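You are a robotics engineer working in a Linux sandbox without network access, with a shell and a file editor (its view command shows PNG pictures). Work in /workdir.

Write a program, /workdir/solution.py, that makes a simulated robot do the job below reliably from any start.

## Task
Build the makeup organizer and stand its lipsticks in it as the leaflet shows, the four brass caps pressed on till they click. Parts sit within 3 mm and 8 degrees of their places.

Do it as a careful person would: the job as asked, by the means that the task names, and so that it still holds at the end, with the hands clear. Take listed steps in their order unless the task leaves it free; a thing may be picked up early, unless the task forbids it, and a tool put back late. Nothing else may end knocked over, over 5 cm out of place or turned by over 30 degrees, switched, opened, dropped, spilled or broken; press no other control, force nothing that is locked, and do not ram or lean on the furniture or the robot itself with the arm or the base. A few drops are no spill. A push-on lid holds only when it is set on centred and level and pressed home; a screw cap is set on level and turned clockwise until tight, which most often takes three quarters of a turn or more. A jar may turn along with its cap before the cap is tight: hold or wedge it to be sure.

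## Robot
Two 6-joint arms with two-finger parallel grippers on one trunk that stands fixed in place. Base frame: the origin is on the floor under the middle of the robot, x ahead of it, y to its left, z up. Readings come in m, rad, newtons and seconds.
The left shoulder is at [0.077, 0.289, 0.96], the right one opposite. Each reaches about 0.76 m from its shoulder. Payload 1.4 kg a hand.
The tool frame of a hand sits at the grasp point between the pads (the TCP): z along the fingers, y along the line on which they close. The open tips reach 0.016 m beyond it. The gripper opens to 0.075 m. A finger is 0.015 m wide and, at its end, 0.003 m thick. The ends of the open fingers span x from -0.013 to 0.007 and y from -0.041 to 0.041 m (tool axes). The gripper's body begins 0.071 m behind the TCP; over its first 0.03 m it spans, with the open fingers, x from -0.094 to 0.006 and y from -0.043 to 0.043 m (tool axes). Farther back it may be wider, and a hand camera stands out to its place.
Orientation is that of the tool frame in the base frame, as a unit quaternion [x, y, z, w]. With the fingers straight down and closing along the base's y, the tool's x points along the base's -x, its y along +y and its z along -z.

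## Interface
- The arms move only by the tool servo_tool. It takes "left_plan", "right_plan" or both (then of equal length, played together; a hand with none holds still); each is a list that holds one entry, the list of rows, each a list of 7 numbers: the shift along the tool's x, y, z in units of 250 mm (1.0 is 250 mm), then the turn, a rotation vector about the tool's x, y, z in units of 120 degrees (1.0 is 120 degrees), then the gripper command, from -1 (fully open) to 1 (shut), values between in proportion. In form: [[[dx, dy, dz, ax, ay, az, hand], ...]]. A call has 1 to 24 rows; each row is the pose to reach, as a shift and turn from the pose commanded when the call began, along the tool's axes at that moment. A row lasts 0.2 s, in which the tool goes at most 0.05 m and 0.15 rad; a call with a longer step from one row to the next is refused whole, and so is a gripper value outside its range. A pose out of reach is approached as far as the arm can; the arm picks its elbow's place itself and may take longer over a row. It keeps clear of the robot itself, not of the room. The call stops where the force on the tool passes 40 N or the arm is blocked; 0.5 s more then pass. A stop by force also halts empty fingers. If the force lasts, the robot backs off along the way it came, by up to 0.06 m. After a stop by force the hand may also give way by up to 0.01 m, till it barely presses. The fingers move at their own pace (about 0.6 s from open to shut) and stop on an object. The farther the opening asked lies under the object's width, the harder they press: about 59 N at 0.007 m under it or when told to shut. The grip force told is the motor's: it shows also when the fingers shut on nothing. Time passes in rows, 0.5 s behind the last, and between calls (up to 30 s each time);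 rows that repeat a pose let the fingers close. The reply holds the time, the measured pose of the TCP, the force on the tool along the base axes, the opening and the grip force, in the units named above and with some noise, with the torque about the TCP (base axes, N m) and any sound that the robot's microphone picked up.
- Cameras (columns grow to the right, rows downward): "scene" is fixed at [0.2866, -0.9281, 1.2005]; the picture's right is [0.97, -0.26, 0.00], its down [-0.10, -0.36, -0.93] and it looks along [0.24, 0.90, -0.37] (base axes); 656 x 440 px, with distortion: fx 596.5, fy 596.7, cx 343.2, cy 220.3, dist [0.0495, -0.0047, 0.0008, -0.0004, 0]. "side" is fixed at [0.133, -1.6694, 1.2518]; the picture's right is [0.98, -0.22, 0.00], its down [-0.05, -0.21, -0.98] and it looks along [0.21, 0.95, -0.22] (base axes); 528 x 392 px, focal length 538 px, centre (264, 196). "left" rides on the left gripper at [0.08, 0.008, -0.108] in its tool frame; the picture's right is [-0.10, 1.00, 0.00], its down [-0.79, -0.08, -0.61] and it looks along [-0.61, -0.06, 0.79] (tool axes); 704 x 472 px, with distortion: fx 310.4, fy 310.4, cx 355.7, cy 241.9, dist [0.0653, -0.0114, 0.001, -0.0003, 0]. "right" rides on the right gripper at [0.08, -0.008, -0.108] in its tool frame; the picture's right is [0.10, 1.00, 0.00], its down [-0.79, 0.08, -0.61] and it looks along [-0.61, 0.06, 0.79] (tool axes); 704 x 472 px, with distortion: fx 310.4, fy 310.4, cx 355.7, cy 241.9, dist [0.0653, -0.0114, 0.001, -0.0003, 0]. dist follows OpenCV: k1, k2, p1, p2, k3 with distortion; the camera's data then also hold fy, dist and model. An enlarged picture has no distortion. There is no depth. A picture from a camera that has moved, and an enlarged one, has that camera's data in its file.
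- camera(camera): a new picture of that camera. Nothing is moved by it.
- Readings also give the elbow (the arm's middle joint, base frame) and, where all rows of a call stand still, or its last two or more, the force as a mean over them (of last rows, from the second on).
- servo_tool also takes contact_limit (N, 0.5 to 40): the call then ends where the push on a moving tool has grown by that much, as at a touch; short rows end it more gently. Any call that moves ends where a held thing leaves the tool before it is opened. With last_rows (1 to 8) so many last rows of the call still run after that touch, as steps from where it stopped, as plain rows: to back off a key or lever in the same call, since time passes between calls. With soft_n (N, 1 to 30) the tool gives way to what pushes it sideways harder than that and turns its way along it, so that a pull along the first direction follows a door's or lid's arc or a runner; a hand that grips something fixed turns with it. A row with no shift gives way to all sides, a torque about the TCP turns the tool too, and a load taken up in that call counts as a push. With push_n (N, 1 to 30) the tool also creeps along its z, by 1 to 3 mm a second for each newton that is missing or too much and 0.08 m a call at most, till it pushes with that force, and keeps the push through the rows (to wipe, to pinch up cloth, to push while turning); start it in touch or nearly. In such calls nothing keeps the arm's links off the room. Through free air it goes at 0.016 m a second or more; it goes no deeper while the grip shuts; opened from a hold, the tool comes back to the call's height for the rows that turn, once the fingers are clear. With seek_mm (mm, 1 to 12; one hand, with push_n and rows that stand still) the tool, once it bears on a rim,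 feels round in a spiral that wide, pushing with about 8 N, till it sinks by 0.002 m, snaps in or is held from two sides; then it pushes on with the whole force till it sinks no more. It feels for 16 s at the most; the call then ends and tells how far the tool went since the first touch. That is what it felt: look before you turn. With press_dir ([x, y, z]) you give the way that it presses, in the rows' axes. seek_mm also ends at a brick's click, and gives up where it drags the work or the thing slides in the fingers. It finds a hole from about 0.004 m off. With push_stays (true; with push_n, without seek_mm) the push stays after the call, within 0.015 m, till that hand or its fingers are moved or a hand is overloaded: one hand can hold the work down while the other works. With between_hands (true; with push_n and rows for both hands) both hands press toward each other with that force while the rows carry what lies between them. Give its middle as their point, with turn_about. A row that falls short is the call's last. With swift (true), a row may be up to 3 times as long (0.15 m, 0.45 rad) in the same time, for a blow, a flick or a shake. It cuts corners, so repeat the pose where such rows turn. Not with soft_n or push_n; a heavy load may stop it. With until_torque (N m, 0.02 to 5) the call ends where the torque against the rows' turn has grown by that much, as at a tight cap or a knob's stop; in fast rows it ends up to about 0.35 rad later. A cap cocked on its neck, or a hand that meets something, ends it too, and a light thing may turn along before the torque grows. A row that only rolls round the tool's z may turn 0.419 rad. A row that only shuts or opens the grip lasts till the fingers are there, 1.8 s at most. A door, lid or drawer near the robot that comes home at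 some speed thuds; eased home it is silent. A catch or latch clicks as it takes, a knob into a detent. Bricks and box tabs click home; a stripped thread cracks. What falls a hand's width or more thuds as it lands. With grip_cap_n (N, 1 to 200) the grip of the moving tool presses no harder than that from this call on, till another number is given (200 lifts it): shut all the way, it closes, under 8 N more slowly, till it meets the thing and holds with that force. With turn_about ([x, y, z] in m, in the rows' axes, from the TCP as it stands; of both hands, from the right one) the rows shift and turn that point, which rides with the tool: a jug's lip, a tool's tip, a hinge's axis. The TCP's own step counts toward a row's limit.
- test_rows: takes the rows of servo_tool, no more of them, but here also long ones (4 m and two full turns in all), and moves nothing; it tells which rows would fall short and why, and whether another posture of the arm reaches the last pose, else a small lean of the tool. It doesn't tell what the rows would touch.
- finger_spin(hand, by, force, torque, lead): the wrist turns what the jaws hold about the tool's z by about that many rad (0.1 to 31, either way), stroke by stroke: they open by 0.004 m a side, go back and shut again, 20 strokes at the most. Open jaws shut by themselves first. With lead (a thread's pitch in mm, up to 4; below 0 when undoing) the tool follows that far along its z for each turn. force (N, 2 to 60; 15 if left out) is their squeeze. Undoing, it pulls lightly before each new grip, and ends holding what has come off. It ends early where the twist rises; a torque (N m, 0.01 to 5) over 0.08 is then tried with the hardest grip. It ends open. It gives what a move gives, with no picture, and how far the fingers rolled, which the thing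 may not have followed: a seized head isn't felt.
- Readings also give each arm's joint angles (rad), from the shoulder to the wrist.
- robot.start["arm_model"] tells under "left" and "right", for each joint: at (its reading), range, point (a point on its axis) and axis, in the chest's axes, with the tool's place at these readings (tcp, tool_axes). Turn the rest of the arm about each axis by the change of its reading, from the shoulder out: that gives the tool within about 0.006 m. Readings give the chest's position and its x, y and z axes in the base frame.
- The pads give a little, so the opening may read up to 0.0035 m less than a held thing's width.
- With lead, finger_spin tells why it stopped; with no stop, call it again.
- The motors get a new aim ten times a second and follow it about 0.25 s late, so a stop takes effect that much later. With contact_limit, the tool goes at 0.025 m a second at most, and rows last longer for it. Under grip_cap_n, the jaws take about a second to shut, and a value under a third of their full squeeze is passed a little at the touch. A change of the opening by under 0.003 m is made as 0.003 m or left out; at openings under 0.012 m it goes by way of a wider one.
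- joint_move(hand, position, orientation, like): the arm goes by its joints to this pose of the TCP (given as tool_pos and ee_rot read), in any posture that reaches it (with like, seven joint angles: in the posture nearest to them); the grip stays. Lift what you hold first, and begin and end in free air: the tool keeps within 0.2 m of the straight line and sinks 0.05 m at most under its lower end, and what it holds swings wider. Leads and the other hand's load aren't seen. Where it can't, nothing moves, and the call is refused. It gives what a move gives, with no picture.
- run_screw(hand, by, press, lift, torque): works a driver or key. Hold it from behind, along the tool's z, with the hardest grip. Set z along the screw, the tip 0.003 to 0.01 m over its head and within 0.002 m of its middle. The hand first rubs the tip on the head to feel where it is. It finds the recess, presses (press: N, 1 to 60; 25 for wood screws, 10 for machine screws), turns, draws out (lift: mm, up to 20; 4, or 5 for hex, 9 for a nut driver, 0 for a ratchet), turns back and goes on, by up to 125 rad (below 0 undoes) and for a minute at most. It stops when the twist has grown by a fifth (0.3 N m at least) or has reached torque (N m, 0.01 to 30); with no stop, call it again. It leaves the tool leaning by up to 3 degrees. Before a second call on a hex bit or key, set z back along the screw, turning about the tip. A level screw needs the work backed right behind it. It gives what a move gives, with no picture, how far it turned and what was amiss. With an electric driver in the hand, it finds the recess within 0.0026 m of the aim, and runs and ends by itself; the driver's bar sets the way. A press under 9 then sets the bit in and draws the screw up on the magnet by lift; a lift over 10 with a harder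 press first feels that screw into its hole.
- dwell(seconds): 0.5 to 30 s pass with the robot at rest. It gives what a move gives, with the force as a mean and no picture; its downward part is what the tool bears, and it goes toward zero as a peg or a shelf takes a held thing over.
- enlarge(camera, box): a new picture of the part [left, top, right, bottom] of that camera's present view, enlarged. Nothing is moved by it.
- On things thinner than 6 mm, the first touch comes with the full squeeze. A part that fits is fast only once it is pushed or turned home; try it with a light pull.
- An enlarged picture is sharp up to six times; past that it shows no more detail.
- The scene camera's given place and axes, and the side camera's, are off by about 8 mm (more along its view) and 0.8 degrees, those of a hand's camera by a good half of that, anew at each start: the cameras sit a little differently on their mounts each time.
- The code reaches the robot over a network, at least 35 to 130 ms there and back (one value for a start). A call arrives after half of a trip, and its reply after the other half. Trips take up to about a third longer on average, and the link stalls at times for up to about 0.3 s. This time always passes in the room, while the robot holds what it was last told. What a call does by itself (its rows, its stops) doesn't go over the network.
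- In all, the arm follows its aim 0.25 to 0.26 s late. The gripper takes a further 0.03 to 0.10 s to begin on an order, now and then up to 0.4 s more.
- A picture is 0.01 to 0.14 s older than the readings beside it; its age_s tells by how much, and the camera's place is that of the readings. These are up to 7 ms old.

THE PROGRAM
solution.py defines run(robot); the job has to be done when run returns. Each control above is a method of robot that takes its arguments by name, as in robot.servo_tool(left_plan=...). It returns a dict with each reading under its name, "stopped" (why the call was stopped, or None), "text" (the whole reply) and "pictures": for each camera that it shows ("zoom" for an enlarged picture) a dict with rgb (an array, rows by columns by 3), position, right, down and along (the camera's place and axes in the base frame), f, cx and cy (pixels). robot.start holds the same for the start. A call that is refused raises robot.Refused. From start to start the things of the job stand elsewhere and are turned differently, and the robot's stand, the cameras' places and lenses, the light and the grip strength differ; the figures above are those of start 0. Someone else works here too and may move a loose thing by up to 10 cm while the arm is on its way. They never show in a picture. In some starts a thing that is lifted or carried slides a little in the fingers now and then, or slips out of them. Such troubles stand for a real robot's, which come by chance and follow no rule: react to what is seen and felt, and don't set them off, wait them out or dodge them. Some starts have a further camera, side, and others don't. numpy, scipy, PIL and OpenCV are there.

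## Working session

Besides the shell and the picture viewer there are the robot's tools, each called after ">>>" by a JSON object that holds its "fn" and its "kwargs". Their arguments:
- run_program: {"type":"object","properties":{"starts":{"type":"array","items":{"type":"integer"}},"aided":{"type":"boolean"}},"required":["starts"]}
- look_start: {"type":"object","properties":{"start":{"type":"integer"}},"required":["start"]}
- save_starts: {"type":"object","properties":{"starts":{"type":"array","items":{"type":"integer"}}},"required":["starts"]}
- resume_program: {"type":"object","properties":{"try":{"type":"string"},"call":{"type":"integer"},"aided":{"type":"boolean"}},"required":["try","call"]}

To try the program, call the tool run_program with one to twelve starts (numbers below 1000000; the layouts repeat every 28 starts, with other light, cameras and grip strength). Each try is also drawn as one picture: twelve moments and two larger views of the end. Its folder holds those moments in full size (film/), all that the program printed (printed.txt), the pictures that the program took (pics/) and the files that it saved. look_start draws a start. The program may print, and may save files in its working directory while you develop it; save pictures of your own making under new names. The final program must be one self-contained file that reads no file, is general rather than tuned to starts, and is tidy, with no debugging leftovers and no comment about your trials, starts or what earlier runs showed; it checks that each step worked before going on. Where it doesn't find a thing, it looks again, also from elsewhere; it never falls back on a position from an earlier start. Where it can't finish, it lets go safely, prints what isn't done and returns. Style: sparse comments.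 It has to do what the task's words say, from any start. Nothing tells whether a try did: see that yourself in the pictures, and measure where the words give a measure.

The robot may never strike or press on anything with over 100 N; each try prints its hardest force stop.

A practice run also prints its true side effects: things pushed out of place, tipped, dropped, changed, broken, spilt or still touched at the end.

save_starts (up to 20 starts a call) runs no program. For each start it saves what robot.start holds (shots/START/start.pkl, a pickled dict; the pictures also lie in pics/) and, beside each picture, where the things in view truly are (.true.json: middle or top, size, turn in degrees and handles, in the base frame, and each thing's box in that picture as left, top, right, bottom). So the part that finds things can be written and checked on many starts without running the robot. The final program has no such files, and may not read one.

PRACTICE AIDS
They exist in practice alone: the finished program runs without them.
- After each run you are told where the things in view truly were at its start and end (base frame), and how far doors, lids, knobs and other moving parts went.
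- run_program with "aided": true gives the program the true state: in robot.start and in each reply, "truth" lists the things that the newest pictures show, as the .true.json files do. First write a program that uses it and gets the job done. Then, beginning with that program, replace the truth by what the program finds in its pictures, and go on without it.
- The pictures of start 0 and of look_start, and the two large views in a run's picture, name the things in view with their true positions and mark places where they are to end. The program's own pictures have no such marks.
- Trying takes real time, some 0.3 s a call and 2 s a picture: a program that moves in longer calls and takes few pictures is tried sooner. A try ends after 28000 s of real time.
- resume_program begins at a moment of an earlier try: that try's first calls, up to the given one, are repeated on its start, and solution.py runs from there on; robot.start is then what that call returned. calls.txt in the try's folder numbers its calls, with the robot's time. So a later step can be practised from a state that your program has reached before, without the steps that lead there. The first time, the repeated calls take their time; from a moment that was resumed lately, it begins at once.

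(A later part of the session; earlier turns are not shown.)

```bash
cd /workdir; cat dev/src/d_arm.py; cat dev/src/a_geometry.py
```

```text
# ---------------------------------------------------------------- the arms

LOW = np.array([-2.583, -1.536, .035, -1.536, .035, -2.059])
HIGH = np.array([3.019, 2.059, 3.054, 1.536, 3.107, 2.059])
ZERO = np.array([0, 0, 90, 90, 90, 0]) * DEG
UPPER_ARM, FOREARM, FOREARM_BEND = .264, np.hypot(.245, .06), np.arctan2(.06, .245)
STIFFNESS = np.array([80, 80, 80, 10, 10, 10])
FRICTION = np.array([6, 13.8, 8.8, 5.4, 7, 6]) * MM
BACKLASH = np.array([2.1, .6, 0, 0, .7, .6]) * MM
FINGERS_DOWN = np.diag([-1., 1, -1, 1])
OPEN = .075
LOOSE = (8, 8, 0, 0, 0, 8), I4


def tool_pose(p, yaw, tilt):
    """Fingers down, then tilted toward the direction yaw (degrees)."""
    return pose(p) @ spin(np.multiply(yaw, DEG)) @ turn(np.multiply.outer(tilt, -EY * DEG)) @ FINGERS_DOWN


def between(A, B, shares):
    d = twist(inv(A) @ B)
    return A @ pose(np.outer(shares, d[:3])) @ turn(np.outer(shares, d[3:]))


def hand(T, gap):
    return [(FINGERS[k], T @ pose(np.multiply.outer(gap * k / 2, EY))) for k in (1, -1)] + [(PALM, T)]


def picture_pose(picture):
    u, _, vt = np.linalg.svd(np.column_stack([picture[k] for k in ('right', 'down', 'along')]))
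    return pose(picture['position'], u @ vt)


class Camera(Frame):
    def __init__(self, belief, parent, T, sigma, name, picture):
        super().__init__(belief, parent, T, sigma)
        self.name, self.plain, self.samples, self.table_colour = name, View(picture, self), [], np.array([95., 115, 140])


class Body(Frame):
    def __init__(self, belief, name, shape, parent=None, T=I4):
        super().__init__(belief, parent, T)
        self.name, self.shape, self.known = name, shape, False
        self.sense, self.credit, self.play = 0, 0, LOOSE


class Arm:
    """Kinematics with the estimated errors, and moves that allow for the joints' friction and softness."""

    def __init__(self, scene, name):
        self.scene, self.name, self.side = scene, name, 1 if name == 'left' else -1
        belief, start, s = scene.belief, scene.robot.start, self.side
        self.axes = np.array([[0, 0, -s], EY, EY, EY, [s, 0, 0], [0, 0, s]], float)
        self.nominal = np.array([mm(60, 300 * s, 960), mm(20, 0, 0), mm(0, 0, 264), mm(245, 0, 60), mm(0, 0, -74), I4,
                                 mm(-44, 0, -166.3) @ FINGERS_DOWN])
        self.shoulder, self.links = self.nominal[0, :3, 3], []
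        for T, axis, shift, lean, offset in zip(self.nominal, [*self.axes, EZ], ((12, 8, 5), 3, 4, 4, 3, 3, 4),
                                                (.8, .3, .4, .4, .4, .4, .4), (.8, .8, .8, 2.4, 2.4, 2.4, 0)):
            self.links.append(Frame(belief, self.links[-1] if self.links else None, T,
                                    np.r_[np.broadcast_to(shift, 3), np.hypot(lean, offset * axis)]))
        self.tool = self.links[-1]
        model = start['arm_model'][name]
        chest = pose(start['chest position'], np.transpose(start['chest axes']))
        mount = inv(chest @ pose(model['tcp'], np.transpose(model['tool_axes']))) @ picture_pose(start['pictures'][name])
        self.mount = pose(mount[:3, 3], Rotation.from_matrix(mount[:3, :3]).as_matrix())
        self.camera = Camera(belief, self.tool, self.mount, [3.5, 3.5, 7, .5, .5, .5], name, start['pictures'][name])
        self.fingers, self.aligned = Body(belief, 'fingers', FINGER_EDGES, self.tool), 0
        self.fingers.blur([.4, .4, .4, 1, 1, 1])
        self.reading, self.slack, self.way, self.bias = None, np.zeros(6), np.zeros(6), np.zeros(6)
        self.command, self.lost, self.squeeze, self.opening = None, True, 200, OPEN
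        self.held, self.weight, self.sag = None, 0., np.zeros(6)
        self.read(start)

    def chain(self, q, links=None):
        """Poses after each joint, and of the tool."""
        links = [link.local for link in self.links] if links is None else links
        joints, poses = turn((q - ZERO)[..., None] * self.axes), [I4]
        for j in range(6):
            poses.append(poses[-1] @ links[j] @ joints[..., j, :, :])
        return poses[1:] + [poses[-1] @ links[6]]

    def ideal_ik(self, T):
        x, z = T[..., :3, 0], T[..., :3, 2]
        wrist = T[..., :3, 3] - .1663 * z - .044 * x - self.shoulder
        bearing = np.arctan2(wrist[..., 1], wrist[..., 0])
        out = unit(wrist * [1, 1, 0])
        across = out[..., [1, 0, 2]] * [-1, 1, 1]
        pitch = np.arctan2((z * out).sum(-1), -z[..., 2])
        u = (wrist * out).sum(-1) - .02 - .074 * np.sin(pitch)
        v = wrist[..., 2] + .074 * np.cos(pitch)
        span = np.hypot(u, v)
        d = span.clip(.05, .511)
        q2 = np.arctan2(u, v) - np.arccos((d * d + UPPER_ARM ** 2 - FOREARM ** 2) / (2 * d * UPPER_ARM))
        q3 = np.arccos((d * d - UPPER_ARM ** 2 - FOREARM ** 2) / (2 * UPPER_ARM * FOREARM)) + FOREARM_BEND
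        n = out * np.cos(pitch)[..., None] + EZ * np.sin(pitch)[..., None]
        roll = np.arctan2((np.cross(n, x) * z).sum(-1), -(n * x).sum(-1))
        swing = np.arcsin((z * across).sum(-1).clip(-1, 1))
        q = np.stack([-self.side * bearing, q2, q3, np.pi - pitch - q2 - q3, np.pi / 2 + self.side * swing,
                      self.side * roll], -1)
        limits = np.minimum(q - LOW, HIGH - q) - [0, .05, .05, .05, .3, .05]
        return q, np.minimum(limits.min(-1), np.minimum(6 * (.505 - span), 3 * (span - .19)))

    def solve(self, T, rounds=4):
        """Joint angles that truly bring the tool to T, and the room left to the limits (negative: out of reach)."""
        q, room = self.ideal_ik(self.nominal[0] @ inv(self.links[0].local) @ T)
        for _ in range(rounds):
            q, room = self.ideal_ik(self.chain(q, self.nominal)[6] @ inv(self.chain(q)[6]) @ T)
        return q, room

    def motion(self, q, point, links=None):
        """How each joint moves a point of the tool and turns the tool: (..., 6 joints, 6)."""
        P = self.chain(q, links)
        axes = np.stack([T[..., :3, :3] @ axis for T, axis in zip(P, self.axes)], -2)
        levers = np.stack([apply(P[6], point) - T[..., :3, 3] for T in P[:6]], -2)
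        return np.concatenate([np.cross(axes, levers), axes], -1)

    def read(self, reply):
        """Merges the fine reading of the position with the coarse ones of the angles."""
        q = np.array(reply[self.name + '_joint angles'])[[0, 1, 3, 4, 5, 6]]
        T, trust = self.chain(q, self.nominal)[6], np.repeat([12, 1], 3)
        turned = Rotation.from_quat(reply[self.name + '_ee_rot']) * Rotation.from_matrix(T[:3, :3].T)
        error = np.r_[reply[self.name + '_tool_pos'] - T[:3, 3], turned.as_rotvec()] * trust
        J = self.motion(q, np.zeros(3), self.nominal) * trust
        self.note(q + np.linalg.solve(J @ J.T + np.eye(6), J @ error))
        self.gap = reply[self.name + '_finger_gap']

    def note(self, reading):
        change = reading - (reading if self.reading is None else self.reading)
        self.slack = np.clip(self.slack + change, -BACKLASH, BACKLASH)
        self.reading, self.q = reading, reading - self.slack
        for link, axis, angle, moved in zip(self.links, self.axes, self.q - ZERO, abs(change)):
            link.joint = turn(axis * angle)
            link.blur(np.r_[0, 0, 0, axis * np.sqrt(.07 ** 2 * moved + .03 ** 2 * min(moved / .01, 1))])
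        self.tool.blur(np.repeat([.8, .1], 3) * np.sqrt(np.linalg.norm(change)))

    def balls(self, q):
        """Centres of the balls that enclose the arm."""
        P = self.chain(q)
        p = [T[..., :3, 3] for T in P]
        bend = apply(P[2], np.array([.06, 0, .06]))
        return np.array([p[1] + (p[2] - p[1]) * s for s in np.linspace(.2, 1, 5)]
                        + [bend + (p[3] - bend) * s for s in np.linspace(0, 1, 5)]
                        + [p[4], apply(P[3], np.array([.055, 0, -.074])), apply(P[6], np.array([-.044, 0, -.125]))])

    def solids(self, q, gap, load=None):
        T = self.chain(q)[6]
        return hand(T, gap) + [(BALL, pose(c)) for c in self.balls(q)[2:]] + ([(load.shape, T @ load.local)] if load else [])

    def give(self, q, force, point):
        """How far the joints yield when the tool exerts a force at one of its points."""
        return self.motion(q, point)[..., :3] @ force / STIFFNESS

    def send(self, commands, **options):
        poses, last = [], self.chain(self.command, self.nominal)[6]
        for T in self.chain(commands, self.nominal)[6]:
            d = twist(inv(last) @ T)
            n = int(max(np.linalg.norm(d[:3]) / .049, np.linalg.norm(d[3:]) / .147)) + 1
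            poses.extend(between(last, T, np.arange(1, n + 1) / n))
            last = T
        last, self.command = self.chain(self.command, self.nominal)[6], commands[-1]
        for k in range(0, len(poses), 24):
            rows = twist(inv(last) @ np.array(poses[k:k + 24])) / np.repeat([.25, 120 * DEG], 3)
            rows = np.c_[rows, np.full(len(rows), 1 - 2 * self.opening / OPEN)]
            reply = self.scene.call('servo_tool', **{self.name + '_plan': [rows.round(7).tolist()]}, **options)
            last = poses[k:k + 24][-1]
            if reply['stopped'] or 'out of reach' in reply['text']:
                self.command, self.lost, self.sag = self.reading, True, np.zeros(6)
                raise Stopped(f'the {self.name} arm was stopped: {reply["stopped"] or "out of reach"}')
        return reply

    def take_command(self):
        """After a stop the commanded pose is unknown; this sets it anew."""
        T = self.chain(self.reading + self.sag, self.nominal)[6]
        try:
            self.scene.call('joint_move', hand=self.name, position=T[:3, 3].tolist(),
                            orientation=Rotation.from_matrix(T[:3, :3]).as_quat().tolist())
            self.lost = False
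        except self.scene.robot.Refused:
            pass
        self.command, self.bias = self.ideal_ik(T)[0], np.zeros(6)

    def play(self, path, push=None, point=np.zeros(3), rest=2, free=True):
        """Runs through the joint angles, one set a row. In free air the lag that is left is learnt."""
        path = np.array(path)
        sag = np.zeros_like(path)
        if self.held:
            sag += self.give(path, EZ * self.weight, apply(self.held.local, self.held.shape.centre))
        if push is not None:
            sag += self.give(path, push, point)
        share = np.minimum(np.arange(1, len(path) + 1) / min(len(path), 6), 1)[:, None]
        sag += (1 - share) * (self.sag - sag[0])
        q, lag, travel, commands = self.q, self.command - self.q - self.sag, np.zeros(6), []
        for target, yielded in zip(path, sag):
            moves = abs(target - q) > .4 * MM
            way = np.where(moves, np.sign(target - q), self.way)
            travel = travel * (way == self.way) + abs(target - q) * moves
            self.way, q = way, np.where(moves, target, q)
            lag = np.where(moves, self.bias + way * FRICTION, lag)
            commands.append(q + lag + yielded)
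        before, self.sag = self.q, sag[-1]
        reply = self.send(np.array(commands + commands[-1:] * rest))
        self.slack = np.where(travel > 10 * MM, self.way * BACKLASH, self.slack)
        self.q = self.reading - self.slack
        if free:
            news = (self.command - self.q - self.sag - self.way * FRICTION - self.bias).clip(-3 * MM, 3 * MM)
            moved = (travel > 10 * MM) | ((self.q - before) * self.way > .7 * MM)
            stuck = ~moved & (travel > 0)
            self.bias = self.bias + np.where(moved, .2 * news, stuck * .5 * self.way * np.minimum(travel, 2 * MM))
        return reply

    def glide(self, via, pace=1., **options):
        """Moves through the given joint angles, slowing toward the end."""
        via = np.array([self.q, *via])
        fine = np.vstack([np.linspace(a, b, 8, endpoint=False) for a, b in zip(via, via[1:])] + [via[-1:]])
        T = self.chain(fine)[6]
        d = twist(inv(T[:-1]) @ T[1:])
        rows = np.r_[0, np.cumsum(np.maximum(np.linalg.norm(d[:, :3], axis=1) / .04, np.linalg.norm(d[:, 3:], axis=1) / .125))]
        share = np.linspace(0, 1, int(rows[-1] / pace * 1.15) + 3)[1:]
        share = np.interp(share, [0, .75, 1], [0, .85, 1])
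        return self.play(np.column_stack([np.interp(share * rows[-1], rows, x) for x in fine.T]), **options)

    def line(self, *targets, pace=.4, strict=True, **options):
        """Moves the tool straight through the targets; unless strict, as near to them as the arm can."""
        corners = [self.tool.pose(), *targets]
        q, room = self.solve(np.concatenate([between(a, b, np.arange(1, 7) / 6) for a, b in zip(corners, corners[1:])]))
        if strict and room.min() < -.035:
            raise Trouble(f'out of the {self.name} arm\'s reach')
        return self.glide(q.clip(LOW + .02, HIGH - .02), pace, **options)

    def rise(self, height):
        self.line(lifted(self.tool.pose(), height), pace=.25, strict=False)

    def settle(self, T, point, tolerance, tries=3):
        """Nudges the tool till a point of it is within the tolerance of where the pose T has it."""
        for k in range(tries + 1):
            now = self.tool.pose()
            miss = np.linalg.norm(np.r_[apply(now, point) - apply(T, point), twist(inv(now) @ T)[3:] * .03])
            if miss < tolerance or k == tries:
                return miss
            self.play([self.solve(T)[0]])

    def relax(self):
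        """Takes the push off whatever the tool touches."""
        start, self.way, self.sag = self.command, np.zeros(6), np.zeros(6)
        self.send(start + np.minimum(np.arange(1, 5) / 3, 1)[:, None] * (self.q + self.bias - start))

    def grip(self, opening, squeeze=None):
        self.opening = float(np.clip(opening, 0, OPEN))
        options = {} if squeeze in (None, self.squeeze) else {'grip_cap_n': squeeze}
        self.squeeze = squeeze or self.squeeze
        return self.send(self.command[None], **options)


"""Builds the makeup organizer of the leaflet and stands the lipsticks in it.

One Kalman filter holds the errors of the arms and cameras and the poses of all things. It is fed by fitting the
things' edges to the pictures. Grasps, regrasps and paths are planned on that model, and each step is checked in it.
"""
import itertools
from collections import Counter

import cv2
import numpy as np
from scipy.spatial import ConvexHull
from scipy.spatial.transform import Rotation

MM, DEG = 1e-3, np.pi / 180
EX, EY, EZ = np.eye(3)
I4 = np.eye(4)
TABLE = 0.74
RANDOM = np.random.default_rng(0)


class Trouble(Exception):
    """A step went wrong; it may be tried again after a fresh look."""


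class Stopped(Trouble):
    """A move of an arm ended early."""


# ---------------------------------------------------------------- rigid motions

def length(v):
    return np.sqrt(np.einsum('...i,...i', v, v))


def unit(v):
    return v / np.maximum(length(v), 1e-12)[..., None]


def skew(v):
    return (np.asarray(v, float) @ np.array([[0, 0, 0, 0, 0, -1, 0, 1, 0], [0, 0, 1, 0, 0, 0, -1, 0, 0],
                                             [0, -1, 0, 1, 0, 0, 0, 0, 0]])).reshape(np.shape(v) + (3,))


def pose(p=(0, 0, 0), R=np.eye(3)):
    T = np.zeros(np.broadcast_shapes(np.shape(p)[:-1], np.shape(R)[:-2]) + (4, 4))
    T[..., :3, :3], T[..., :3, 3], T[..., 3, 3] = R, p, 1
    return T


def turn(v):
    K, a = skew(v), length(v)[..., None, None] + 1e-12
    return pose(R=np.eye(3) + np.sin(a) / a * K + (1 - np.cos(a)) / a ** 2 * K @ K)


def spin(angle):
    return turn(np.multiply.outer(angle, EZ))


def mm(x, y, z):
    return pose(np.array([x, y, z]) * MM)


def step(d):
    """The motion of a small twist: shift, then rotation vector."""
    return pose(d[..., :3] + np.cross(d[..., 3:], d[..., :3]) / 2, turn(d[..., 3:])[..., :3, :3])


def twist(T):
    w = Rotation.from_matrix(T[..., :3, :3]).as_rotvec()
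    return np.concatenate([T[..., :3, 3], w], -1)


def inv(T):
    R = np.swapaxes(T[..., :3, :3], -1, -2)
    return pose(-(R @ T[..., :3, 3:])[..., 0], R)


def apply(T, X):
    """Points X (m, 3) under one pose or a stack of poses."""
    return X @ np.swapaxes(T[..., :3, :3], -1, -2) + (T[..., None, :3, 3] if np.ndim(X) > 1 else T[..., :3, 3])


def adjoint(T):
    A = np.zeros((6, 6))
    A[:3, :3] = A[3:, 3:] = T[:3, :3]
    A[:3, 3:] = skew(T[:3, 3]) @ T[:3, :3]
    return A


def heading(T):
    return np.arctan2(T[..., 1, 0], T[..., 0, 0])


def level(T):
    return pose(T[..., :3, 3]) @ spin(heading(T))


def lifted(T, height):
    return pose(np.multiply.outer(height, EZ)) @ T


def wrap(angle):
    return (angle + np.pi) % (2 * np.pi) - np.pi


def thin(count, most):
    return np.unique(np.linspace(0, count - 1, min(count, most)).astype(int))
```

```bash
cd /workdir; cat dev/src/b_shapes.py; sed -n 1,110p dev/src/c_vision.py
```

```text
# ---------------------------------------------------------------- shapes (sizes in mm)

# Log red/green and blue/green against the table's, their spreads, and the range of log brightness.
COLOURS = {
    'table': (0, 0, .035, .035, -1.0, .5),
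    'white': (.17, -.19, .045, .055, -.3, 1.5),
    'paper': (.17, -.21, .05, .07, -.1, 1.5),
    'wood': (.37, -.51, .05, .085, -1.1, .5),
    'gold': (.31, -.82, .08, .16, -1.0, .7),
    'pink': (.48, -.07, .075, .045, -.7, .6),
    'green': (-.12, -.20, .04, .055, -1.4, .4),
    'red': (1.15, -.02, .22, .08, -1.2, .1),
    'purple': (.56, .37, .11, .11, -1.0, .2),
    'orange': (.72, -.55, .075, .10, -.9, .3),
    'dark': (.14, -.14, .06, .06, -3.0, -.4),
}
NAMES = list(COLOURS)


def segment(a, b, pitch):
    n = max(2, int(np.linalg.norm(b - a) / pitch + .6))
    return a + (np.arange(n)[:, None] + .5) / n * (b - a)


class Shape:
    """Boxes, convex hulls and turned profiles, with their edges as rows: point, tangent, two normals, id, colour."""

    def __init__(self, colour, boxes=(), lathes=(), hulls=(), lines=(), bevel=.5, pitch=2.):
        self.colour, self.bevel, self.pitch, self.rows = colour, bevel * MM, pitch * MM, []
        self.boxes = np.array(boxes, float).reshape(-1, 3, 2) * MM
        self.lathes = [(T, np.array(profile, float) * MM, tint) for T, profile, tint in lathes]
        self.corners = [np.array(list(itertools.product(*b))) for b in self.boxes] + [np.array(h) * MM for h in hulls]
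        faces = [np.unique(ConvexHull(c).equations.round(6), axis=0) for c in self.corners]
        most = max([len(f) for f in faces], default=1)
        self.planes = np.array([np.resize(f, (most, 4)) for f in faces]).reshape(-1, most, 4)
        for box in self.boxes:
            self.add_box(box)
        for T, profile, tint in self.lathes:
            self.add_circles(T, profile, tint)
        for a, b, n1, n2 in lines:
            a, b = np.array(a) * MM, np.array(b) * MM
            self.add(segment(a, b, self.pitch), unit(b - a), n1, n2, colour)
        self.edges = np.vstack(self.rows or [np.zeros((0, 14))])
        cloud = [self.edges[:, :3]]
        for c, planes in list(zip(self.corners, faces))[len(self.boxes):]:
            cloud += [c] + [segment(a, b, 4 * MM) for a, b in itertools.combinations(c, 2)
                            if (abs(np.c_[[a, b], [1, 1]] @ planes.T).max(0) < 1e-5).sum() > 1]
        for T, profile, _ in self.lathes:
            ring = spin(np.arange(12) * 30 * DEG)[:, :3, 0] * profile[:, 0].max()
            cloud += [apply(T, ring + EZ * h) for h in np.arange(profile[:, 1].min(), profile[:, 1].max(), 6 * MM)]
        cloud = np.vstack(cloud)
        self.low, self.high = cloud.min(0), cloud.max(0)
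        self.centre, self.radius = (self.low + self.high) / 2, np.linalg.norm(self.high - self.low) / 2
        self.hull = cloud[ConvexHull(cloud).vertices]
        cell = np.clip(self.radius / 8, 3 * MM, 9 * MM)
        self.cloud = np.vstack([self.hull[thin(len(self.hull), 40)],
                                cloud[np.unique(np.round(cloud / cell), axis=0, return_index=True)[1]]])
        inner = RANDOM.uniform(self.low, self.high, (1200, 3))
        self.inner = inner[self.distance(inner) <= 0]
        self.bulk = np.vstack(self.corners or [self.hull])

    def add(self, P, tangent, n1, n2, colour):
        tail = [len(self.rows), NAMES.index(colour)]
        self.rows.append(np.hstack([P] + [np.broadcast_to(x, (len(P), np.shape(x)[-1])) for x in (tangent, n1, n2, tail)]))

    def add_box(self, box):
        for k, si, sj in itertools.product(range(3), (0, 1), (0, 1)):
            i, j = (k + 1) % 3, (k + 2) % 3
            ends = np.zeros((2, 3))
            ends[:, k], ends[:, i], ends[:, j] = box[k], box[i, si], box[j, sj]
            P, u, v = segment(*ends, self.pitch), np.eye(3)[i] * (2 * si - 1), np.eye(3)[j] * (2 * sj - 1)
            beside = (P[:, None] + .2 * MM * np.array([u - v, v - u, u + v]))[:, :, None]
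            buried = ((beside > self.boxes[..., 0]) & (beside < self.boxes[..., 1])).all(3).any((1, 2))
            self.add(P[~buried], np.eye(3)[k], u, v, self.colour)

    def add_circles(self, T, profile, colour):
        normals, R = unit(np.diff(profile, axis=0)[:, ::-1] * [1, -1]), T[:3, :3].T
        for k, (r, h) in enumerate(profile):
            if r > 0:
                n = 20 if r < 5 * MM else 36 if r < 15 * MM else 72
                out = spin(np.arange(n) * 2 * np.pi / n)[:, :3, 0]
                n1, n2 = (out * a + EZ * b for a, b in normals[np.clip([k - 1, k], 0, len(normals) - 1)])
                self.add(apply(T, out * r + EZ * h), np.cross(EZ, out) @ R, n1 @ R, n2 @ R, colour)

    def outline(self, eye):
        """The edges that show from the eye: point, tangent, outward normal (zero on creases), id, colour."""
        E = self.edges
        facing = np.einsum('ikj,ij->ik', E[:, 6:12].reshape(-1, 2, 3), unit(eye - E[:, :3]))
        front = facing > np.where((E[:, [7, 10]] < 0) & (facing[:, ::-1] <= 0) & (self is MIRROR), .3, 0)
        E, rim = E[front.any(1)], (front[:, :1] ^ front[:, 1:])[front.any(1)]
        both = E[:, 6:9] + E[:, 9:12]
        out = unit(np.cross(E[:, 3:6], eye - E[:, :3]))
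        out *= np.sign((out * both).sum(1, keepdims=True))
        rounded = self.bevel * (np.where(rim, out, unit(both)) - both) * (E[:, 12:13] < 12 * len(self.boxes))
        rows = [np.hstack([E[:, :3] + rounded, E[:, 3:6], out * rim, E[:, 12:]])]
        for T, profile, colour in self.lathes:
            e = apply(inv(T), eye)
            for (r0, h0), (r1, h1) in zip(profile, profile[1:]):
                c = (r0 + (e[2] - h0) * (r1 - r0) / (h1 - h0)) / np.hypot(e[0], e[1]) if h1 > h0 + MM else 1
                for a in np.arctan2(e[1], e[0]) + np.arccos(c) * np.array([1, -1]) if abs(c) < 1 else ():
                    u = np.array([np.cos(a), np.sin(a), 0])
                    A, B = apply(T, np.array([u * r0 + EZ * h0, u * r1 + EZ * h1]))
                    P = segment(A, B, 1.2 * MM)
                    tail = [*unit(B - A), *T[:3, :3] @ u, len(self.rows) + len(rows), NAMES.index(colour)]
                    rows.append(np.hstack([P, np.tile(tail, (len(P), 1))]))
        return np.vstack(rows)

    def hides(self, eye, X, grow=0.):
        """Which of the points X lie behind this shape."""
        d = X - eye
        far = 1 - (MM + 2 * grow) / np.linalg.norm(d, axis=1)
        with np.errstate(all='ignore'):
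            slope = np.tensordot(d, self.planes[..., :3], (1, 2))
            t = -(self.planes[..., :3] @ eye + self.planes[..., 3] + self.bevel * .45 + .05 * MM - grow) / slope
            enter, leave = np.where(slope < 0, t, 0).max(2), np.where(slope >= 0, t, 9).min(2)
            hit = ((enter < leave) & (enter > 0) & (enter < far[:, None])).any(1)
            for T, profile, _ in self.lathes:
                e, u = apply(inv(T), eye), d @ T[:3, :3]
                for (r0, h0), (r1, h1) in zip(profile, profile[1:]):
                    if h0 == h1:
                        t = (h0 - e[2]) / u[:, 2]
                        r = np.hypot(e[0] + t * u[:, 0], e[1] + t * u[:, 1])
                        hit |= (t > 0) & (t < far) & (r > min(r0, r1)) & (r < max(r0, r1) - .1 * MM + grow)
                        continue
                    k = (r1 - r0) / (h1 - h0)
                    r, w = r0 + (grow - .1 * MM) * np.sign(h1 - h0) + k * (e[2] - h0), k * u[:, 2]
                    a, b, c = u[:, 0] ** 2 + u[:, 1] ** 2 - w * w, u[:, :2] @ e[:2] - r * w, e[:2] @ e[:2] - r * r
                    for t in (-b + np.sqrt(b * b - a * c) * np.array([[1], [-1]])) / a:
                        h = e[2] + t * u[:, 2]
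                        hit |= (t > 0) & (t < far) & (h > min(h0, h1)) & (h < max(h0, h1))
        return hit

    def outside(self, X):
        """Distance of the points from the bounding box."""
        return length(np.maximum(abs(X - self.centre) - (self.high - self.centre), 0))

    def distance(self, X):
        d = (self.planes[..., :3] @ X.T + self.planes[..., 3:]).max(1).min(0, initial=1.)
        for T, profile, _ in self.lathes:
            P, h = apply(inv(T), X), profile[:, 1]
            radial = np.hypot(P[:, 0], P[:, 1]) - profile[:, 0].max()
            d = np.minimum(d, np.maximum(radial, abs(P[:, 2] - (h.max() + h.min()) / 2) - np.ptp(h) / 2))
        return d

    def solids(self):
        """Corner points of each convex piece."""
        ring = spin(np.arange(12) * 30 * DEG)[:, :3, 0]
        return self.corners + [apply(T, np.vstack([ring * r + EZ * h for r, h in p])) for T, p, _ in self.lathes]


class Ball:
    """A piece of an arm."""
    centre, high, radius = np.zeros(3), np.full(3, 46 * MM), 46 * MM
    cloud = unit(np.array([p for p in itertools.product((-1, 0, 1), repeat=3) if any(p)])) * radius

    def distance(self, X):
        return length(X) - self.radius

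    outside = distance

    def solids(self):
        return [self.cloud]


def slotted(x0, x1, y, floor, top, slots):
    xs = [x0] + [x + s * half for x, half in slots for s in (-1, 1)] + [x1]
    return [(a, b, -y, y, floor, top) for a, b in zip(xs[::2], xs[1::2])]


def fence(x, y, a, b, wall_x, wall_y, z0, z1):
    return [(x - a - wall_x, x + a + wall_x, y - b - wall_y, y - b, z0, z1), (x - a - wall_x, x - a, y - b, y + b, z0, z1),
            (x - a - wall_x, x + a + wall_x, y + b, y + b + wall_y, z0, z1), (x + a, x + a + wall_x, y - b, y + b, z0, z1)]


def lipstick_shape(colour):
    return Shape(colour, lathes=[(I4, [(0, 0), (10, 0), (10, 23.5)], colour), (I4, [(10.3, 23.5), (10.3, 29)], 'gold'),
                                 (I4, [(10, 29), (10, 75.5), (9.4, 76), (0, 76)], colour)])


def finger_shape(side):
    """A finger about its inner face, in the tool's axes. Each section gives z, back x, front x and the two thicknesses."""
    sections = [(16, 7, -9, 3, 3), (-11, 7, -27, 6.3, 4), (-34, 7, -47, 16, 10), (-50, 7, -95, 25, 27), (-71, 7, -95, 29, 29)]
    rings = [[(x, y * side, z) for x, thick in ((back, a), (front, b)) for y in (0, thick)] for z, back, front, a, b in sections]
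    return Shape('dark', hulls=[a + b for a, b in zip(rings, rings[1:])], bevel=0)


def finger_edges():
    """The outline of the open fingers as the hand's camera sees it."""
    lines = [((6.05, 39.6, 11.85), (6.2, 43.4, -10), EX, (0, 1, .3)), ((6.25, 44.8, -14.7), (6.4, 55, -39.4), EX, (0, 1, .3)),
             ((-12.9, 36.8, 8), (-27.4, 36.8, -13), -EY, (-.82, 0, .57))]
    return Shape('dark', lines=[np.array(line) * [1, side, 1] for line in lines for side in (1, -1)], bevel=0)


# A part's frame is under its middle; x runs to the right as seen from the organizer's front, y to its back.
RODS = [(x, y) for y in (50, -50) for x in (122, -122)]
GROOVES = (100, 0, -100)
BASE = Shape('white', [(-135, 135, -65, 65, 2.7, 8), (-135, 135, -65, -55.4, 8, 14), (-135, 135, 55.4, 65, 8, 14),
                       (-104, 104, 57, 63.5, 14, 37.5)] + slotted(-135, 135, 55.4, 8, 14, [(x, 4.5) for x in GROOVES[::-1]]),
             [(mm(x, y, 0), [(2.9, 14), (2.9, 78.8), (1.7, 80), (0, 80)], 'gold') for x, y in RODS])
DECK = Shape('wood', [(-135, 135, -65, 65, 0, 8)] + fence(-42, -14, 41.9, 27.4, 4.1, 4.1, 8, 30)
             + fence(0, 46, 70.7, 2.9, 4.1, 5.2, 8, 24)
             + [(x, x + 2.8, y, y + 2.2, 8, 29.3) for x in (-83.9, -2.9) for y in (-18.1, -12.1)],
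             [(mm(x, y, 0), [(3.6, 8.01), (3.6, 8)], 'wood') for x, y in RODS]
             + [(mm(58, -12, 0), [(29.4, 8), (29.4, 17.6), (25.7, 17.6), (25.7, 8)], 'wood')])
WALL = Shape('wood', [(-4, 4, -55, 55, 0, 56)], pitch=1.5)
LONG = Shape('white', [(-41.5, 41.5, -1.5, 1.5, 0, 17)] + slotted(-41.5, 41.5, 1.5, 17, 34, [(-14.4, 1.8), (14.4, 1.8)]),
             bevel=.2, pitch=1.)
SHORT = Shape('white', [(-1.5, 1.5, -27, 27, 17, 34), (-1.5, 1.5, -27, -1.8, 0, 17), (-1.5, 1.5, 1.8, 27, 0, 17)],
              bevel=.2, pitch=1.)
MIRROR = Shape('pink', [(-70, 70, -2.5, 2.5, 0, 110)], pitch=1.5)
MIRROR.inner = MIRROR.inner[((abs(MIRROR.inner[:, 0]) > 64 * MM) | (MIRROR.inner[:, 2] > 104 * MM)) & (MIRROR.inner[:, 2] > 15 * MM)]
DRAWER = Shape('pink', [(-45, 45, -46.5, 61.7, 0, 2)] + fence(0, 7.6, 42.2, 51.3, 2.8, 2.8, 2, 47),
               [(mm(0, -46.5, 23) @ turn(EX * 90 * DEG), [(3.9, 0), (3.9, 7.5), (7.8, 7.5), (7.8, 13.5), (5.8, 15.5), (0, 15.5)],
                 'gold')], bevel=1.)
CUP = Shape('green', lathes=[(I4, [(0, 0), (25, 0), (25, 75), (22, 75), (22, 4), (0, 4)], 'green')])
CAP = Shape('gold', lathes=[(I4, [(3.2, 0), (7, 0), (7, 11), (4, 14), (0, 14)], 'gold')])
WALL_RACK = Shape('wood', [(-20, 190, -35, 35, 0, 5)]
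                  + slotted(-20, 190, 35, 5, 14.3, [(0, 5), (45, 5), (90, 5), (130, 2.3), (170, 2.3)]))
MIRROR_RACK = Shape('wood', [(-20, 60, -40, 40, 0, 5)] + slotted(-20, 60, 40, 5, 14.3, [(0, 2.3), (40, 3.4)]))
LEAFLET = Shape('white', [(-200, 200, 0, 3, 0, 300)], pitch=5.)
LEAFLET.colour = 'paper'
FINGERS = {side: finger_shape(side) for side in (1, -1)}
FINGER_EDGES = finger_edges()
PALM = Shape('dark', bevel=0, hulls=[list(itertools.product(*box)) for box in (
    ((-94, 8), (-45, 45), (-84, -69)), ((-20, 8), (-42, 42), (-69, -56)), ((-78, -10), (-34, 34), (-170, -84)),
    ((-92, -70), (-22, 22), (-108, -84)), ((-10, 80), (-14, 14), (-124, -112)))]
    + [[(x, y, z) for x, z in ((70, -115), (90, -100), (105, -120), (85, -135)) for y in (-21, 21)]])
PLATES = (WALL, LONG, SHORT, MIRROR)
LIPSTICKS = [lipstick_shape(colour) for colour in ('red', 'purple', 'orange')]
BALL = Ball()
TABLETOP = Shape('table', [(150, 1200, -1000, 1000, 700, 740)], pitch=500.)
PEDESTAL = Shape('dark', [(-100, 155, -500, 500, 700, 900), (-100, 140, -400, 400, 900, 920)], pitch=15.)
SHOULDER = Shape('dark', [(-80, 65, -60, 60, -60, 40)], pitch=15.)


# ---------------------------------------------------------------- pictures

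class View:
    """An undistorted picture, with its colours taken relative to the table's."""

    def __init__(self, picture, camera):
        self.camera, self.f, self.c = camera, picture['f'], np.array([picture['cx'], picture['cy']]) - .5
        image = picture['rgb'].astype(np.float32)
        self.h, self.w = image.shape[:2]
        self.valid = np.ones((self.h, self.w), np.uint8)
        if 'dist' in picture:
            given, plain = (np.array([[self.f, 0, self.c[0]], [0, fy, self.c[1]], [0, 0, 1]]) for fy in (picture['fy'], self.f))
            x, y = cv2.initUndistortRectifyMap(given, np.array(picture['dist'], float), None, plain, (self.w, self.h), cv2.CV_32FC1)
            image = cv2.remap(image, x, y, cv2.INTER_CUBIC, borderMode=cv2.BORDER_REPLICATE).clip(0, 255)
            self.valid &= (x > 0) & (y > 0) & (x < self.w - 1) & (y < self.h - 1)
        self.valid = cv2.erode(self.valid, np.ones((7, 7), np.uint8), borderValue=0)
        self.image, self.maps = cv2.GaussianBlur(image, (0, 0), .7), {}

    def project(self, C):
        return self.f * C[..., :2] / np.maximum(C[..., 2:], MM) + self.c

    def at(self, chart, u):
        """The chart's values at the pixels u; zero outside the picture."""
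        x, y = np.moveaxis(np.rint(u).clip(-1, 2000).astype(int), -1, 0)
        inside = (x >= 0) & (y >= 0) & (x < self.w) & (y < self.h)
        values = chart[y * inside, x * inside]
        values[~inside] = 0
        return values

    def ground(self, u, height):
        """Where the rays of the pixels u meet a level plane."""
        T = self.camera.pose()
        rays = np.c_[(u - self.c) / self.f, np.ones(len(u))] @ T[:3, :3].T
        return T[:3, 3] + rays * ((height - T[2, 3]) / np.minimum(rays[:, 2:], -.05))

    def like(self, colour):
        if 'hue' not in self.maps:
            r, g, b = cv2.split(np.log((self.image + 8) / (self.camera.table_colour + 8)).astype(np.float32))
            self.maps['hue'] = r - g, b - g, (r + g + b) / 3
        if colour not in self.maps:
            (r, b, light), (r0, b0, sr, sb, low, high) = self.maps['hue'], COLOURS[colour]
            d = ((r - r0) / sr) ** 2 + ((b - b0) / sb) ** 2 + (np.maximum(np.maximum(low - light, light - high), 0) / .08) ** 2
            self.maps[colour] = 1 / (1 + (d / 5) ** 3)
            if colour == 'paper':
                ink = (cv2.morphologyEx(light, cv2.MORPH_BLACKHAT, np.ones((9, 9))) > .09) * (cv2.blur(self.maps[colour], (15, 15)) > .3)
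                disc = cv2.getStructuringElement(cv2.MORPH_ELLIPSE, (41, 41))
                self.maps[colour] = cv2.blur(cv2.morphologyEx(ink.astype(np.float32), cv2.MORPH_CLOSE, disc), (5, 5))
        return self.maps[colour]

    def response(self, colour, blur):
        """Blurred maps of edge direction (as doubled angle) and of the way out of a colour."""
        if 'edges' not in self.maps:
            gx, gy = (cv2.Sobel(np.log(self.image + 25), cv2.CV_32F, *d) / 8 for d in ((1, 0), (0, 1)))
            xx, xy, yy = (cv2.transform(a * b, np.ones((1, 3))) for a, b in ((gx, gx), (gx, gy), (gy, gy)))
            scale = np.clip((np.sqrt(xx + yy) - .012) / .05, 0, 1) * self.valid / (xx + yy + 1e-9) / 4
            self.maps['edges'] = [(xx - yy) * scale, 2 * xy * scale]
        if (colour, blur) not in self.maps:
            way_out = [cv2.Sobel(self.like(colour), cv2.CV_32F, *d) / -8 for d in ((1, 0), (0, 1))]
            self.maps[colour, blur] = cv2.GaussianBlur(cv2.merge(self.maps['edges'] + way_out), (0, 0), blur).astype(np.float16)
        return self.maps[colour, blur]

    def match(self, u, normal, rim, colours, sigma):
        """Offset along the normal and weight of the likeliest edge near each pixel."""
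        reach = int(3 * sigma + 2)
        offsets = np.arange(-reach - 2, reach + 3)
        line = (u[:, None] + offsets[:, None] * normal[:, None]).astype(np.float32)
        along = (normal[:, None, ::-1] * [-1.5, 1.5]).astype(np.float32)
        profile = sum(cv2.remap(self.image, line + k * along, None, cv2.INTER_LINEAR, borderMode=cv2.BORDER_REPLICATE)
                      for k in (-1, 0, 1)) / 3
        slope = np.linalg.norm(profile[:, 2:] - profile[:, :-2], axis=2)
        a, b, c = slope[:, :-2], slope[:, 1:-1], slope[:, 2:]
        peak = (b > a) & (b >= c)
        offsets = offsets[2:-2] + peak * .5 * (a - c) / np.minimum(a - 2 * b + c, -1e-6)
        strength = peak * b / (np.linalg.norm(profile[:, 2:-2], axis=2) + 40)
        weight = np.clip((strength - .02) / .06, 0, 1) * (1 + np.minimum(strength, .3)) / 1.2
        for colour in set(colours[rim]):
            own = rim & (colours == colour)
            inside = cv2.remap(self.like(NAMES[colour]), line[own], None, cv2.INTER_LINEAR)
            weight[own] *= .25 + .75 * np.maximum(inside[:, :-4], inside[:, 1:-3])
        weight *= np.exp(-.5 * (offsets / sigma) ** 2)
        best = np.arange(len(u)), weight.argmax(1)
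        return offsets[best], np.minimum(weight[best], 1)

    def cover(self, items, grow):
        """Mask of the pixels that the given shapes take up."""
        mask, back = np.zeros((self.h, self.w), np.uint8), inv(self.camera.pose())
        for shape, T in items:
            for corners in shape.solids():
                C = apply(back @ T, corners)
                if C[:, 2].min() > .01:
                    cv2.fillConvexPoly(mask, cv2.convexHull(self.project(C).astype(np.int32)), 1)
        return cv2.dilate(mask, np.ones((2 * grow + 1,) * 2, np.uint8))


# ---------------------------------------------------------------- the estimate of where everything is

class Frame:
    """A pose relative to a parent frame, with six error terms in the filter."""

    def __init__(self, belief, parent=None, T=I4, sigma=0.):
        self.belief, self.parent, self.index, self.joint = belief, parent, len(belief.T), I4
        self.dims = slice(6 * self.index, 6 * self.index + 6)
        belief.T, belief.P = np.concatenate([belief.T, [T]]), np.pad(belief.P, (0, 6))
        self.blur(sigma)

    @property
    def local(self):
        return self.belief.T[self.index]

    def pose(self):
```

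```bash
cd /workdir; sed -n 110,300p dev/src/c_vision.py; cat dev/ed.py; cat dev/sim.py; cat dev/dryall.sh
```

```text
    def pose(self):
        return (self.parent.pose() if self.parent else I4) @ self.local @ self.joint

    def jacobian(self):
        """How the error terms move this frame, as a twist in the world."""
        J = self.parent.jacobian() if self.parent else np.zeros((6, len(self.belief.P)))
        J[:, self.dims] = adjoint(self.pose() @ inv(self.joint))
        return J

    def relative(self, other):
        """Pose in another frame (None: the world) and its Jacobian, as a twist in this frame."""
        T = self.pose()
        J = self.jacobian() - (other.jacobian() if other else 0)
        return (inv(other.pose()) if other else I4) @ T, adjoint(inv(T)) @ J

    def blur(self, sigma, axes=I4):
        """Adds doubt: mm and degrees along the given axes of this frame."""
        A = adjoint(axes) * (np.broadcast_to(sigma, 6) * np.repeat([MM, DEG], 3))
        self.belief.P[self.dims, self.dims] += A @ A.T

    def put(self, parent, T, sigma, axes=I4):
        """Forgets the past: the frame is at T in the parent."""
        self.parent, self.belief.T[self.index] = parent, T
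        self.belief.P[self.dims] = self.belief.P[:, self.dims] = 0
        self.blur(sigma, axes)

    def shift(self, T):
        """Moves the frame by T in its own axes."""
        A, P = adjoint(inv(T)), self.belief.P
        P[self.dims] = A @ P[self.dims]
        P[:, self.dims] = P[:, self.dims] @ A.T
        self.belief.T[self.index] = self.local @ T

    def attach(self, parent):
        """Changes the parent and keeps what is known of the pose."""
        T, J = self.relative(parent)
        P = self.belief.P
        P[self.dims] = J @ P
        P[:, self.dims] = P @ J.T
        self.parent, self.belief.T[self.index] = parent, T

    def spread(self, other, axes=I4):
        """Standard deviations (mm, degrees) of the pose relative to another frame."""
        J = adjoint(inv(axes)) @ self.relative(other)[1]
        return np.sqrt(np.diag(J @ self.belief.P @ J.T)) / np.repeat([MM, DEG], 3)


class Belief:
    def __init__(self):
        self.T, self.P = np.zeros((0, 4, 4)), np.zeros((0, 0))

    def save(self):
        return self.T.copy(), self.P.copy()

    def restore(self, saved):
        self.T, self.P = saved[0].copy(), saved[1].copy()

    def observe(self, H, error, sigma):
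        PH = self.P @ H.T
        gain = PH @ np.linalg.inv(H @ PH + np.diag(np.square(sigma)))
        self.T = self.T @ step((gain @ error).reshape(-1, 6))
        self.P -= gain @ PH.T
        self.P = (self.P + self.P.T) / 2


class Fit:
    """Fits the edges of some bodies to a picture and updates the belief if they match."""

    def __init__(self, view, bodies, blockers):
        self.view, self.bodies, self.blockers, self.belief = view, bodies, blockers, view.camera.belief
        self.quality, self.evidence, self.count = 0., 0., 0

    def sample(self):
        view, rows = self.view, []
        eye, back = view.camera.pose()[:3, 3], inv(view.camera.pose())
        others, balls = self.blockers()
        for k, body in enumerate(self.bodies):
            T = body.pose()
            E = body.shape.outline(apply(inv(T), eye))
            C = apply(back @ T, E[:, :3])
            u = view.project(C)
            keep = (C[:, 2] > .02) & (view.at(view.valid, u) > 0) & (np.linalg.norm(np.cross(unit(C), E[:, 3:6] @ (back @ T)[:3, :3].T), axis=1) > .25)
            cell = np.round(u[keep] / 4) @ [1, 1e3] + E[keep, 9] * 1e6
            E = E[keep][np.sort(np.unique(cell, return_index=True)[1])]
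            E = E[thin(len(E), 700)]
            E = E[~body.shape.hides(apply(inv(T), eye), E[:, :3])]
            E = E[~hidden(eye, apply(T, E[:, :3]), [o for o in others if o[0] is not body], balls)]
            rows.append(np.c_[E, np.full(len(E), k)])
        E = np.vstack(rows)
        self.E, self.owner, self.colours = E, E[:, 11].astype(int), E[:, 10].astype(int)
        self.rim, self.count = E[:, 6:9].any(1), len(E)
        self.edge = np.unique(E[:, 9] + 1000 * E[:, 11], return_inverse=True)[1]

    def linearise(self):
        """Pixels and normals of the samples, and how the bodies' twists move the pixels."""
        view, E = self.view, self.E
        X, H = zip(*(body.relative(view.camera) for body in self.bodies))
        X = np.array(X)[self.owner]
        R = X[:, :3, :3]
        C = np.einsum('nij,nj->ni', R, E[:, :3]) + X[:, :3, 3]
        D = (R[:, :2] - C[:, :2, None] / C[:, 2:, None] * R[:, 2:]) * (view.f / C[:, 2:, None])
        normal = unit(np.einsum('nij,nj->ni', D, E[:, 3:6]))[:, ::-1] * [1, -1]
        normal[np.einsum('nij,nj,ni->n', D, E[:, 6:9], normal) < 0] *= -1
        full = np.zeros((len(E), 2, len(self.bodies), 6))
        full[np.arange(len(E)), :, self.owner] = np.concatenate([D, np.cross(E[:, None, :3], D)], 2)
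        self.u, self.normal, self.depth = view.project(C), normal, C[:, 2]
        return full.reshape(len(E), 2, -1), np.vstack(H)

    def search(self, reach):
        """Draws poses from the belief, keeps the best and narrows in; gives the error terms of the winner."""
        D, H = self.linearise()
        value, vector = np.linalg.eigh(H @ self.belief.P @ H.T)
        value, vector = value[value > 1e-11], vector[:, value > 1e-11]
        pick = thin(self.count, 160)
        D, u, n = D[pick] @ (vector * np.sqrt(value)), self.u[pick], self.normal[pick]
        _, pixels, axes = np.linalg.svd(np.einsum('nik,ni->nk', D, n) / np.sqrt(len(u)), full_matrices=False)
        if pixels[0] < 1.2:
            return np.zeros(len(H.T))
        axes, pixels = axes[:8] * np.minimum(1, reach / (pixels[:8, None] + 1e-9)), np.minimum(pixels[:8], reach)
        D = D @ axes.T
        signs = np.c_[n[:, 0] ** 2 - n[:, 1] ** 2, 2 * n[:, 0] * n[:, 1], n * self.rim[pick, None]].astype(np.float32)
        best, width = np.zeros((1, len(pixels))), np.full(len(pixels), 1.3)
        for blur in [b for b in (12, 6, 3) if b < pixels[0] / 2] + [1.5]:
            Z = np.vstack([best, best[np.arange(900) % len(best)] + RANDOM.normal(size=(900, len(pixels))) * width])
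            at = u + np.tensordot(Z, D, (1, 2))
            score = 0
            for colour in set(self.colours[pick]):
                own = self.colours[pick] == colour
                score = score + np.einsum('hnk,nk->h', self.view.at(self.view.response(NAMES[colour], blur), at[:, own]), signs[own])
            score = score * 2.5 * blur / len(u) - .004 * (Z ** 2).sum(1)
            best, width = Z[np.argsort(-score)[:10]], np.minimum(.7, .8 * blur / (pixels + 1e-9))
        return self.belief.P @ H.T @ (vector / np.sqrt(value)) @ (best[0] @ axes)

    def run(self, least=.45, reach=60):
        """True if the bodies were found, False if not, None if too little of them can show."""
        belief = self.belief
        start = belief.T
        self.sample()
        if self.count < 14:
            return None
        delta = self.search(reach)
        for k, sigma in enumerate((3, 2.5, 2, 1.5, 1.2, 1, 1)):
            belief.T = start @ step(delta.reshape(-1, 6))
            if k in (0, 3):
                self.sample()
                if self.count < 14:
                    belief.T = start
                    return None
            D, H = self.linearise()
            scale = self.view.f * MM / self.depth
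            offset, weight = self.view.match(self.u, self.normal, self.rim, self.colours, sigma * max(1, np.median(scale) / 5))
            # The samples of one edge share the error of the model.
            shared = np.bincount(self.edge, weight)[self.edge] / 2 * (.25 ** 2 + (.1 * scale) ** 2)
            J = np.einsum('nik,ni->nk', D, self.normal)
            JW = J.T * (weight / (shared + .5 ** 2))
            A, PH = JW @ J, belief.P @ H.T
            gain = PH @ np.linalg.inv(np.eye(len(A)) + A @ H @ PH)
            delta = gain @ (JW @ offset + A @ H @ delta)
        sums = [np.bincount(self.owner, x, len(self.bodies)) for x in (weight * (.3 + self.rim), .3 + self.rim)]
        self.quality, self.qualities, self.amounts = sums[0].sum() / sums[1].sum(), sums[0] / (sums[1] + 1e-9), sums[1]
        self.evidence = (weight - .35).sum()
        if self.quality < least:
            belief.T = start
            return False
        belief.T = start @ step(delta.reshape(-1, 6))
        belief.P = belief.P - gain @ A @ PH.T
        belief.P = (belief.P + belief.P.T) / 2
        return True


def hidden(eye, X, others, balls):
    """Which points lie behind the other things (owner, shape, pose, margin) or the arms' balls."""
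    rays, lengths = unit(X - eye), np.linalg.norm(X - eye, axis=1)

    def passes(centres, radii):
        along = rays @ (centres - eye).T
        return (((centres - eye) ** 2).sum(1) - along ** 2 < radii ** 2) & (along > 0) & (along - radii < lengths[:, None])

    hit = passes(balls[np.linalg.norm(balls - eye, axis=1) > BALL.radius], BALL.radius).any(1)
    near = passes(np.reshape([apply(T, s.centre) for _, s, T, _ in others], (-1, 3)), np.array([s.radius + m for _, s, _, m in others]))
    for (_, shape, T, margin), maybe in zip(others, near.T):
        maybe = maybe & ~hit
        if maybe.any():
            hit[maybe] = shape.hides(apply(inv(T), eye), apply(inv(T), X[maybe]), margin)
    return hit


def sub(f,a,b,n=1):
    p=[x for x in __import__('glob').glob('/workdir/dev/src/*.py') if x.split('/')[-1].startswith(f)][0]
    s=open(p).read(); assert a in s,(f,a); open(p,'w').write(s.replace(a,b) if n==0 else s.replace(a,b,n))
def cut(f,a,b,new):
    p=[x for x in __import__('glob').glob('/workdir/dev/src/*.py') if x.split('/')[-1].startswith(f)][0]
    s=open(p).read(); i=s.index(a); j=s.index(b,i+1) if b else len(s); open(p,'w').write(s[:i]+new+s[j:])
# kinematic dry run of the whole job: perfect arms, perfect sight
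exec(open('/workdir/dev/fake.py').read())
import time
ns['log']=lambda *a: LOG.append(' '.join(map(str,a)))
LOG=[]
def play(a,path,*x,**k): a.reading=a.q=np.array(path)[-1]; [setattr(l,'joint',turn(ax*t)) for l,ax,t in zip(a.links,a.axes,a.q-ZERO)]; a.gap=a.opening if not a.held else a.gap; a.scene.sounds+='snap'; return {}
def grip(a,o,s=None): a.opening=o; a.gap=o or a.scene.width; return {a.name+'_grasp_force':0}
Arm.play=play; Arm.grip=grip; Arm.relax=lambda a:None; Arm.take_command=lambda a:None
Scene.look=lambda S,c,p=None:(None,S.bodies)
_p=Builder.pinch
def pinch(S,m): S.width=m.grips.width[m.row]; _p(S,m)
Builder.pinch=pinch
_l=Builder.let_go
def let_go(S,m):
    _l(S,m); m.body.put(m.seat.parent,m.seat.T@m.seat.way[-1],0)
Builder.let_go=let_go
Fitting.run=lambda f:f.arm.play([f.arm.solve(f.tool(np.array([0,0,f.seat.short,0,0,0])))[0]])=={}
def dry(S,verbose=False):
    del LOG[:]; t=time.time(); S.rack_home=S.racks[1].pose(); R0=S.racks[1].pose(); err=''
    for a in S.arms: a.lost=False; play(a,[a.solve(station(a,*HOMES[0]))[0]])
    for n in range(60):
        todo=[b for st in S.steps for b in st if b.known and b not in S.done]
        if not todo: break
        st=[st for st in S.steps if todo[0] in st][0]
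        try: S.advance([b for b in todo if b in st])
        except Trouble as e: err=str(e); break
    else: err='endless'
    L=[l for l in LOG if l.startswith(("plan","site","push ","rack"))]
    if verbose: print('\n'.join(L))
    B=S.base.pose(); d=inv(R0)@S.racks[1].pose()
    worst=max([(float(l.split('cost ')[1].split()[0])+float(l.split('cost ')[1].split()[1]),l[5:14]) for l in L if l.startswith('plan') and l.endswith('seat []')] or [(0,'')])
    return '%-34s moves %d parks %d drags %d base %.2f %.2f %d rack %d mm %d deg worst %.1f %s  %.0fs'%(err or 'ok',n,sum('park' in l and l.endswith('[]') for l in L),sum(l.startswith('dragged') for l in LOG),*B[:2,3],heading(B)/DEG,np.linalg.norm(apply(d,EX*.02)-EX*.02)/MM,heading(d)/DEG,*worst,time.time()-t)
from collections import Counter
def why(S):
    todo=[b for st in S.steps for b in st if b.known and b not in S.done]
    for b in [b for st in S.steps if todo[0] in st for b in st if b in todo]:
        for a in S.arms:
            if a.held: print('   holding',a.name,a.tool.pose()[:3,3]); continue
            for seat in (None,S.seats[b]):
                c,w=S.assess(a,b,seat); print('   ',b.name,b.pose()[:2,3] if not seat else 'seat',a.name,'min %.1f'%c.min(),'n',len(w),dict(Counter(getattr(t,'name',t) for v in w.values() for t in set(v))))
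if __name__=='__main__':
    for s in [int(a) for a in sys.argv[1:] if a[0]!='-']:
        S=scene(s); S.leaflet.put(None,pose([max(.76,S.base.pose()[0,3]+.17),S.base.pose()[1,3],.745])@spin(-np.pi/2)@LEANING,0); S.leaflet.known=True
        r=dry(S,'-v' in sys.argv); print(s,r,flush=True)
        if r[:2]!='ok': print('\n'.join([l for l in LOG if l.startswith('site')][-2:])); why(S)
# dryall.sh "starts a" "starts b" flags
export OMP_NUM_THREADS=1 OPENBLAS_NUM_THREADS=1; cd /workdir
python dev/dry.py $1 $3 > /tmp/o1 2>&1 & python dev/dry.py $2 $3 > /tmp/o2 2>&1; wait
```

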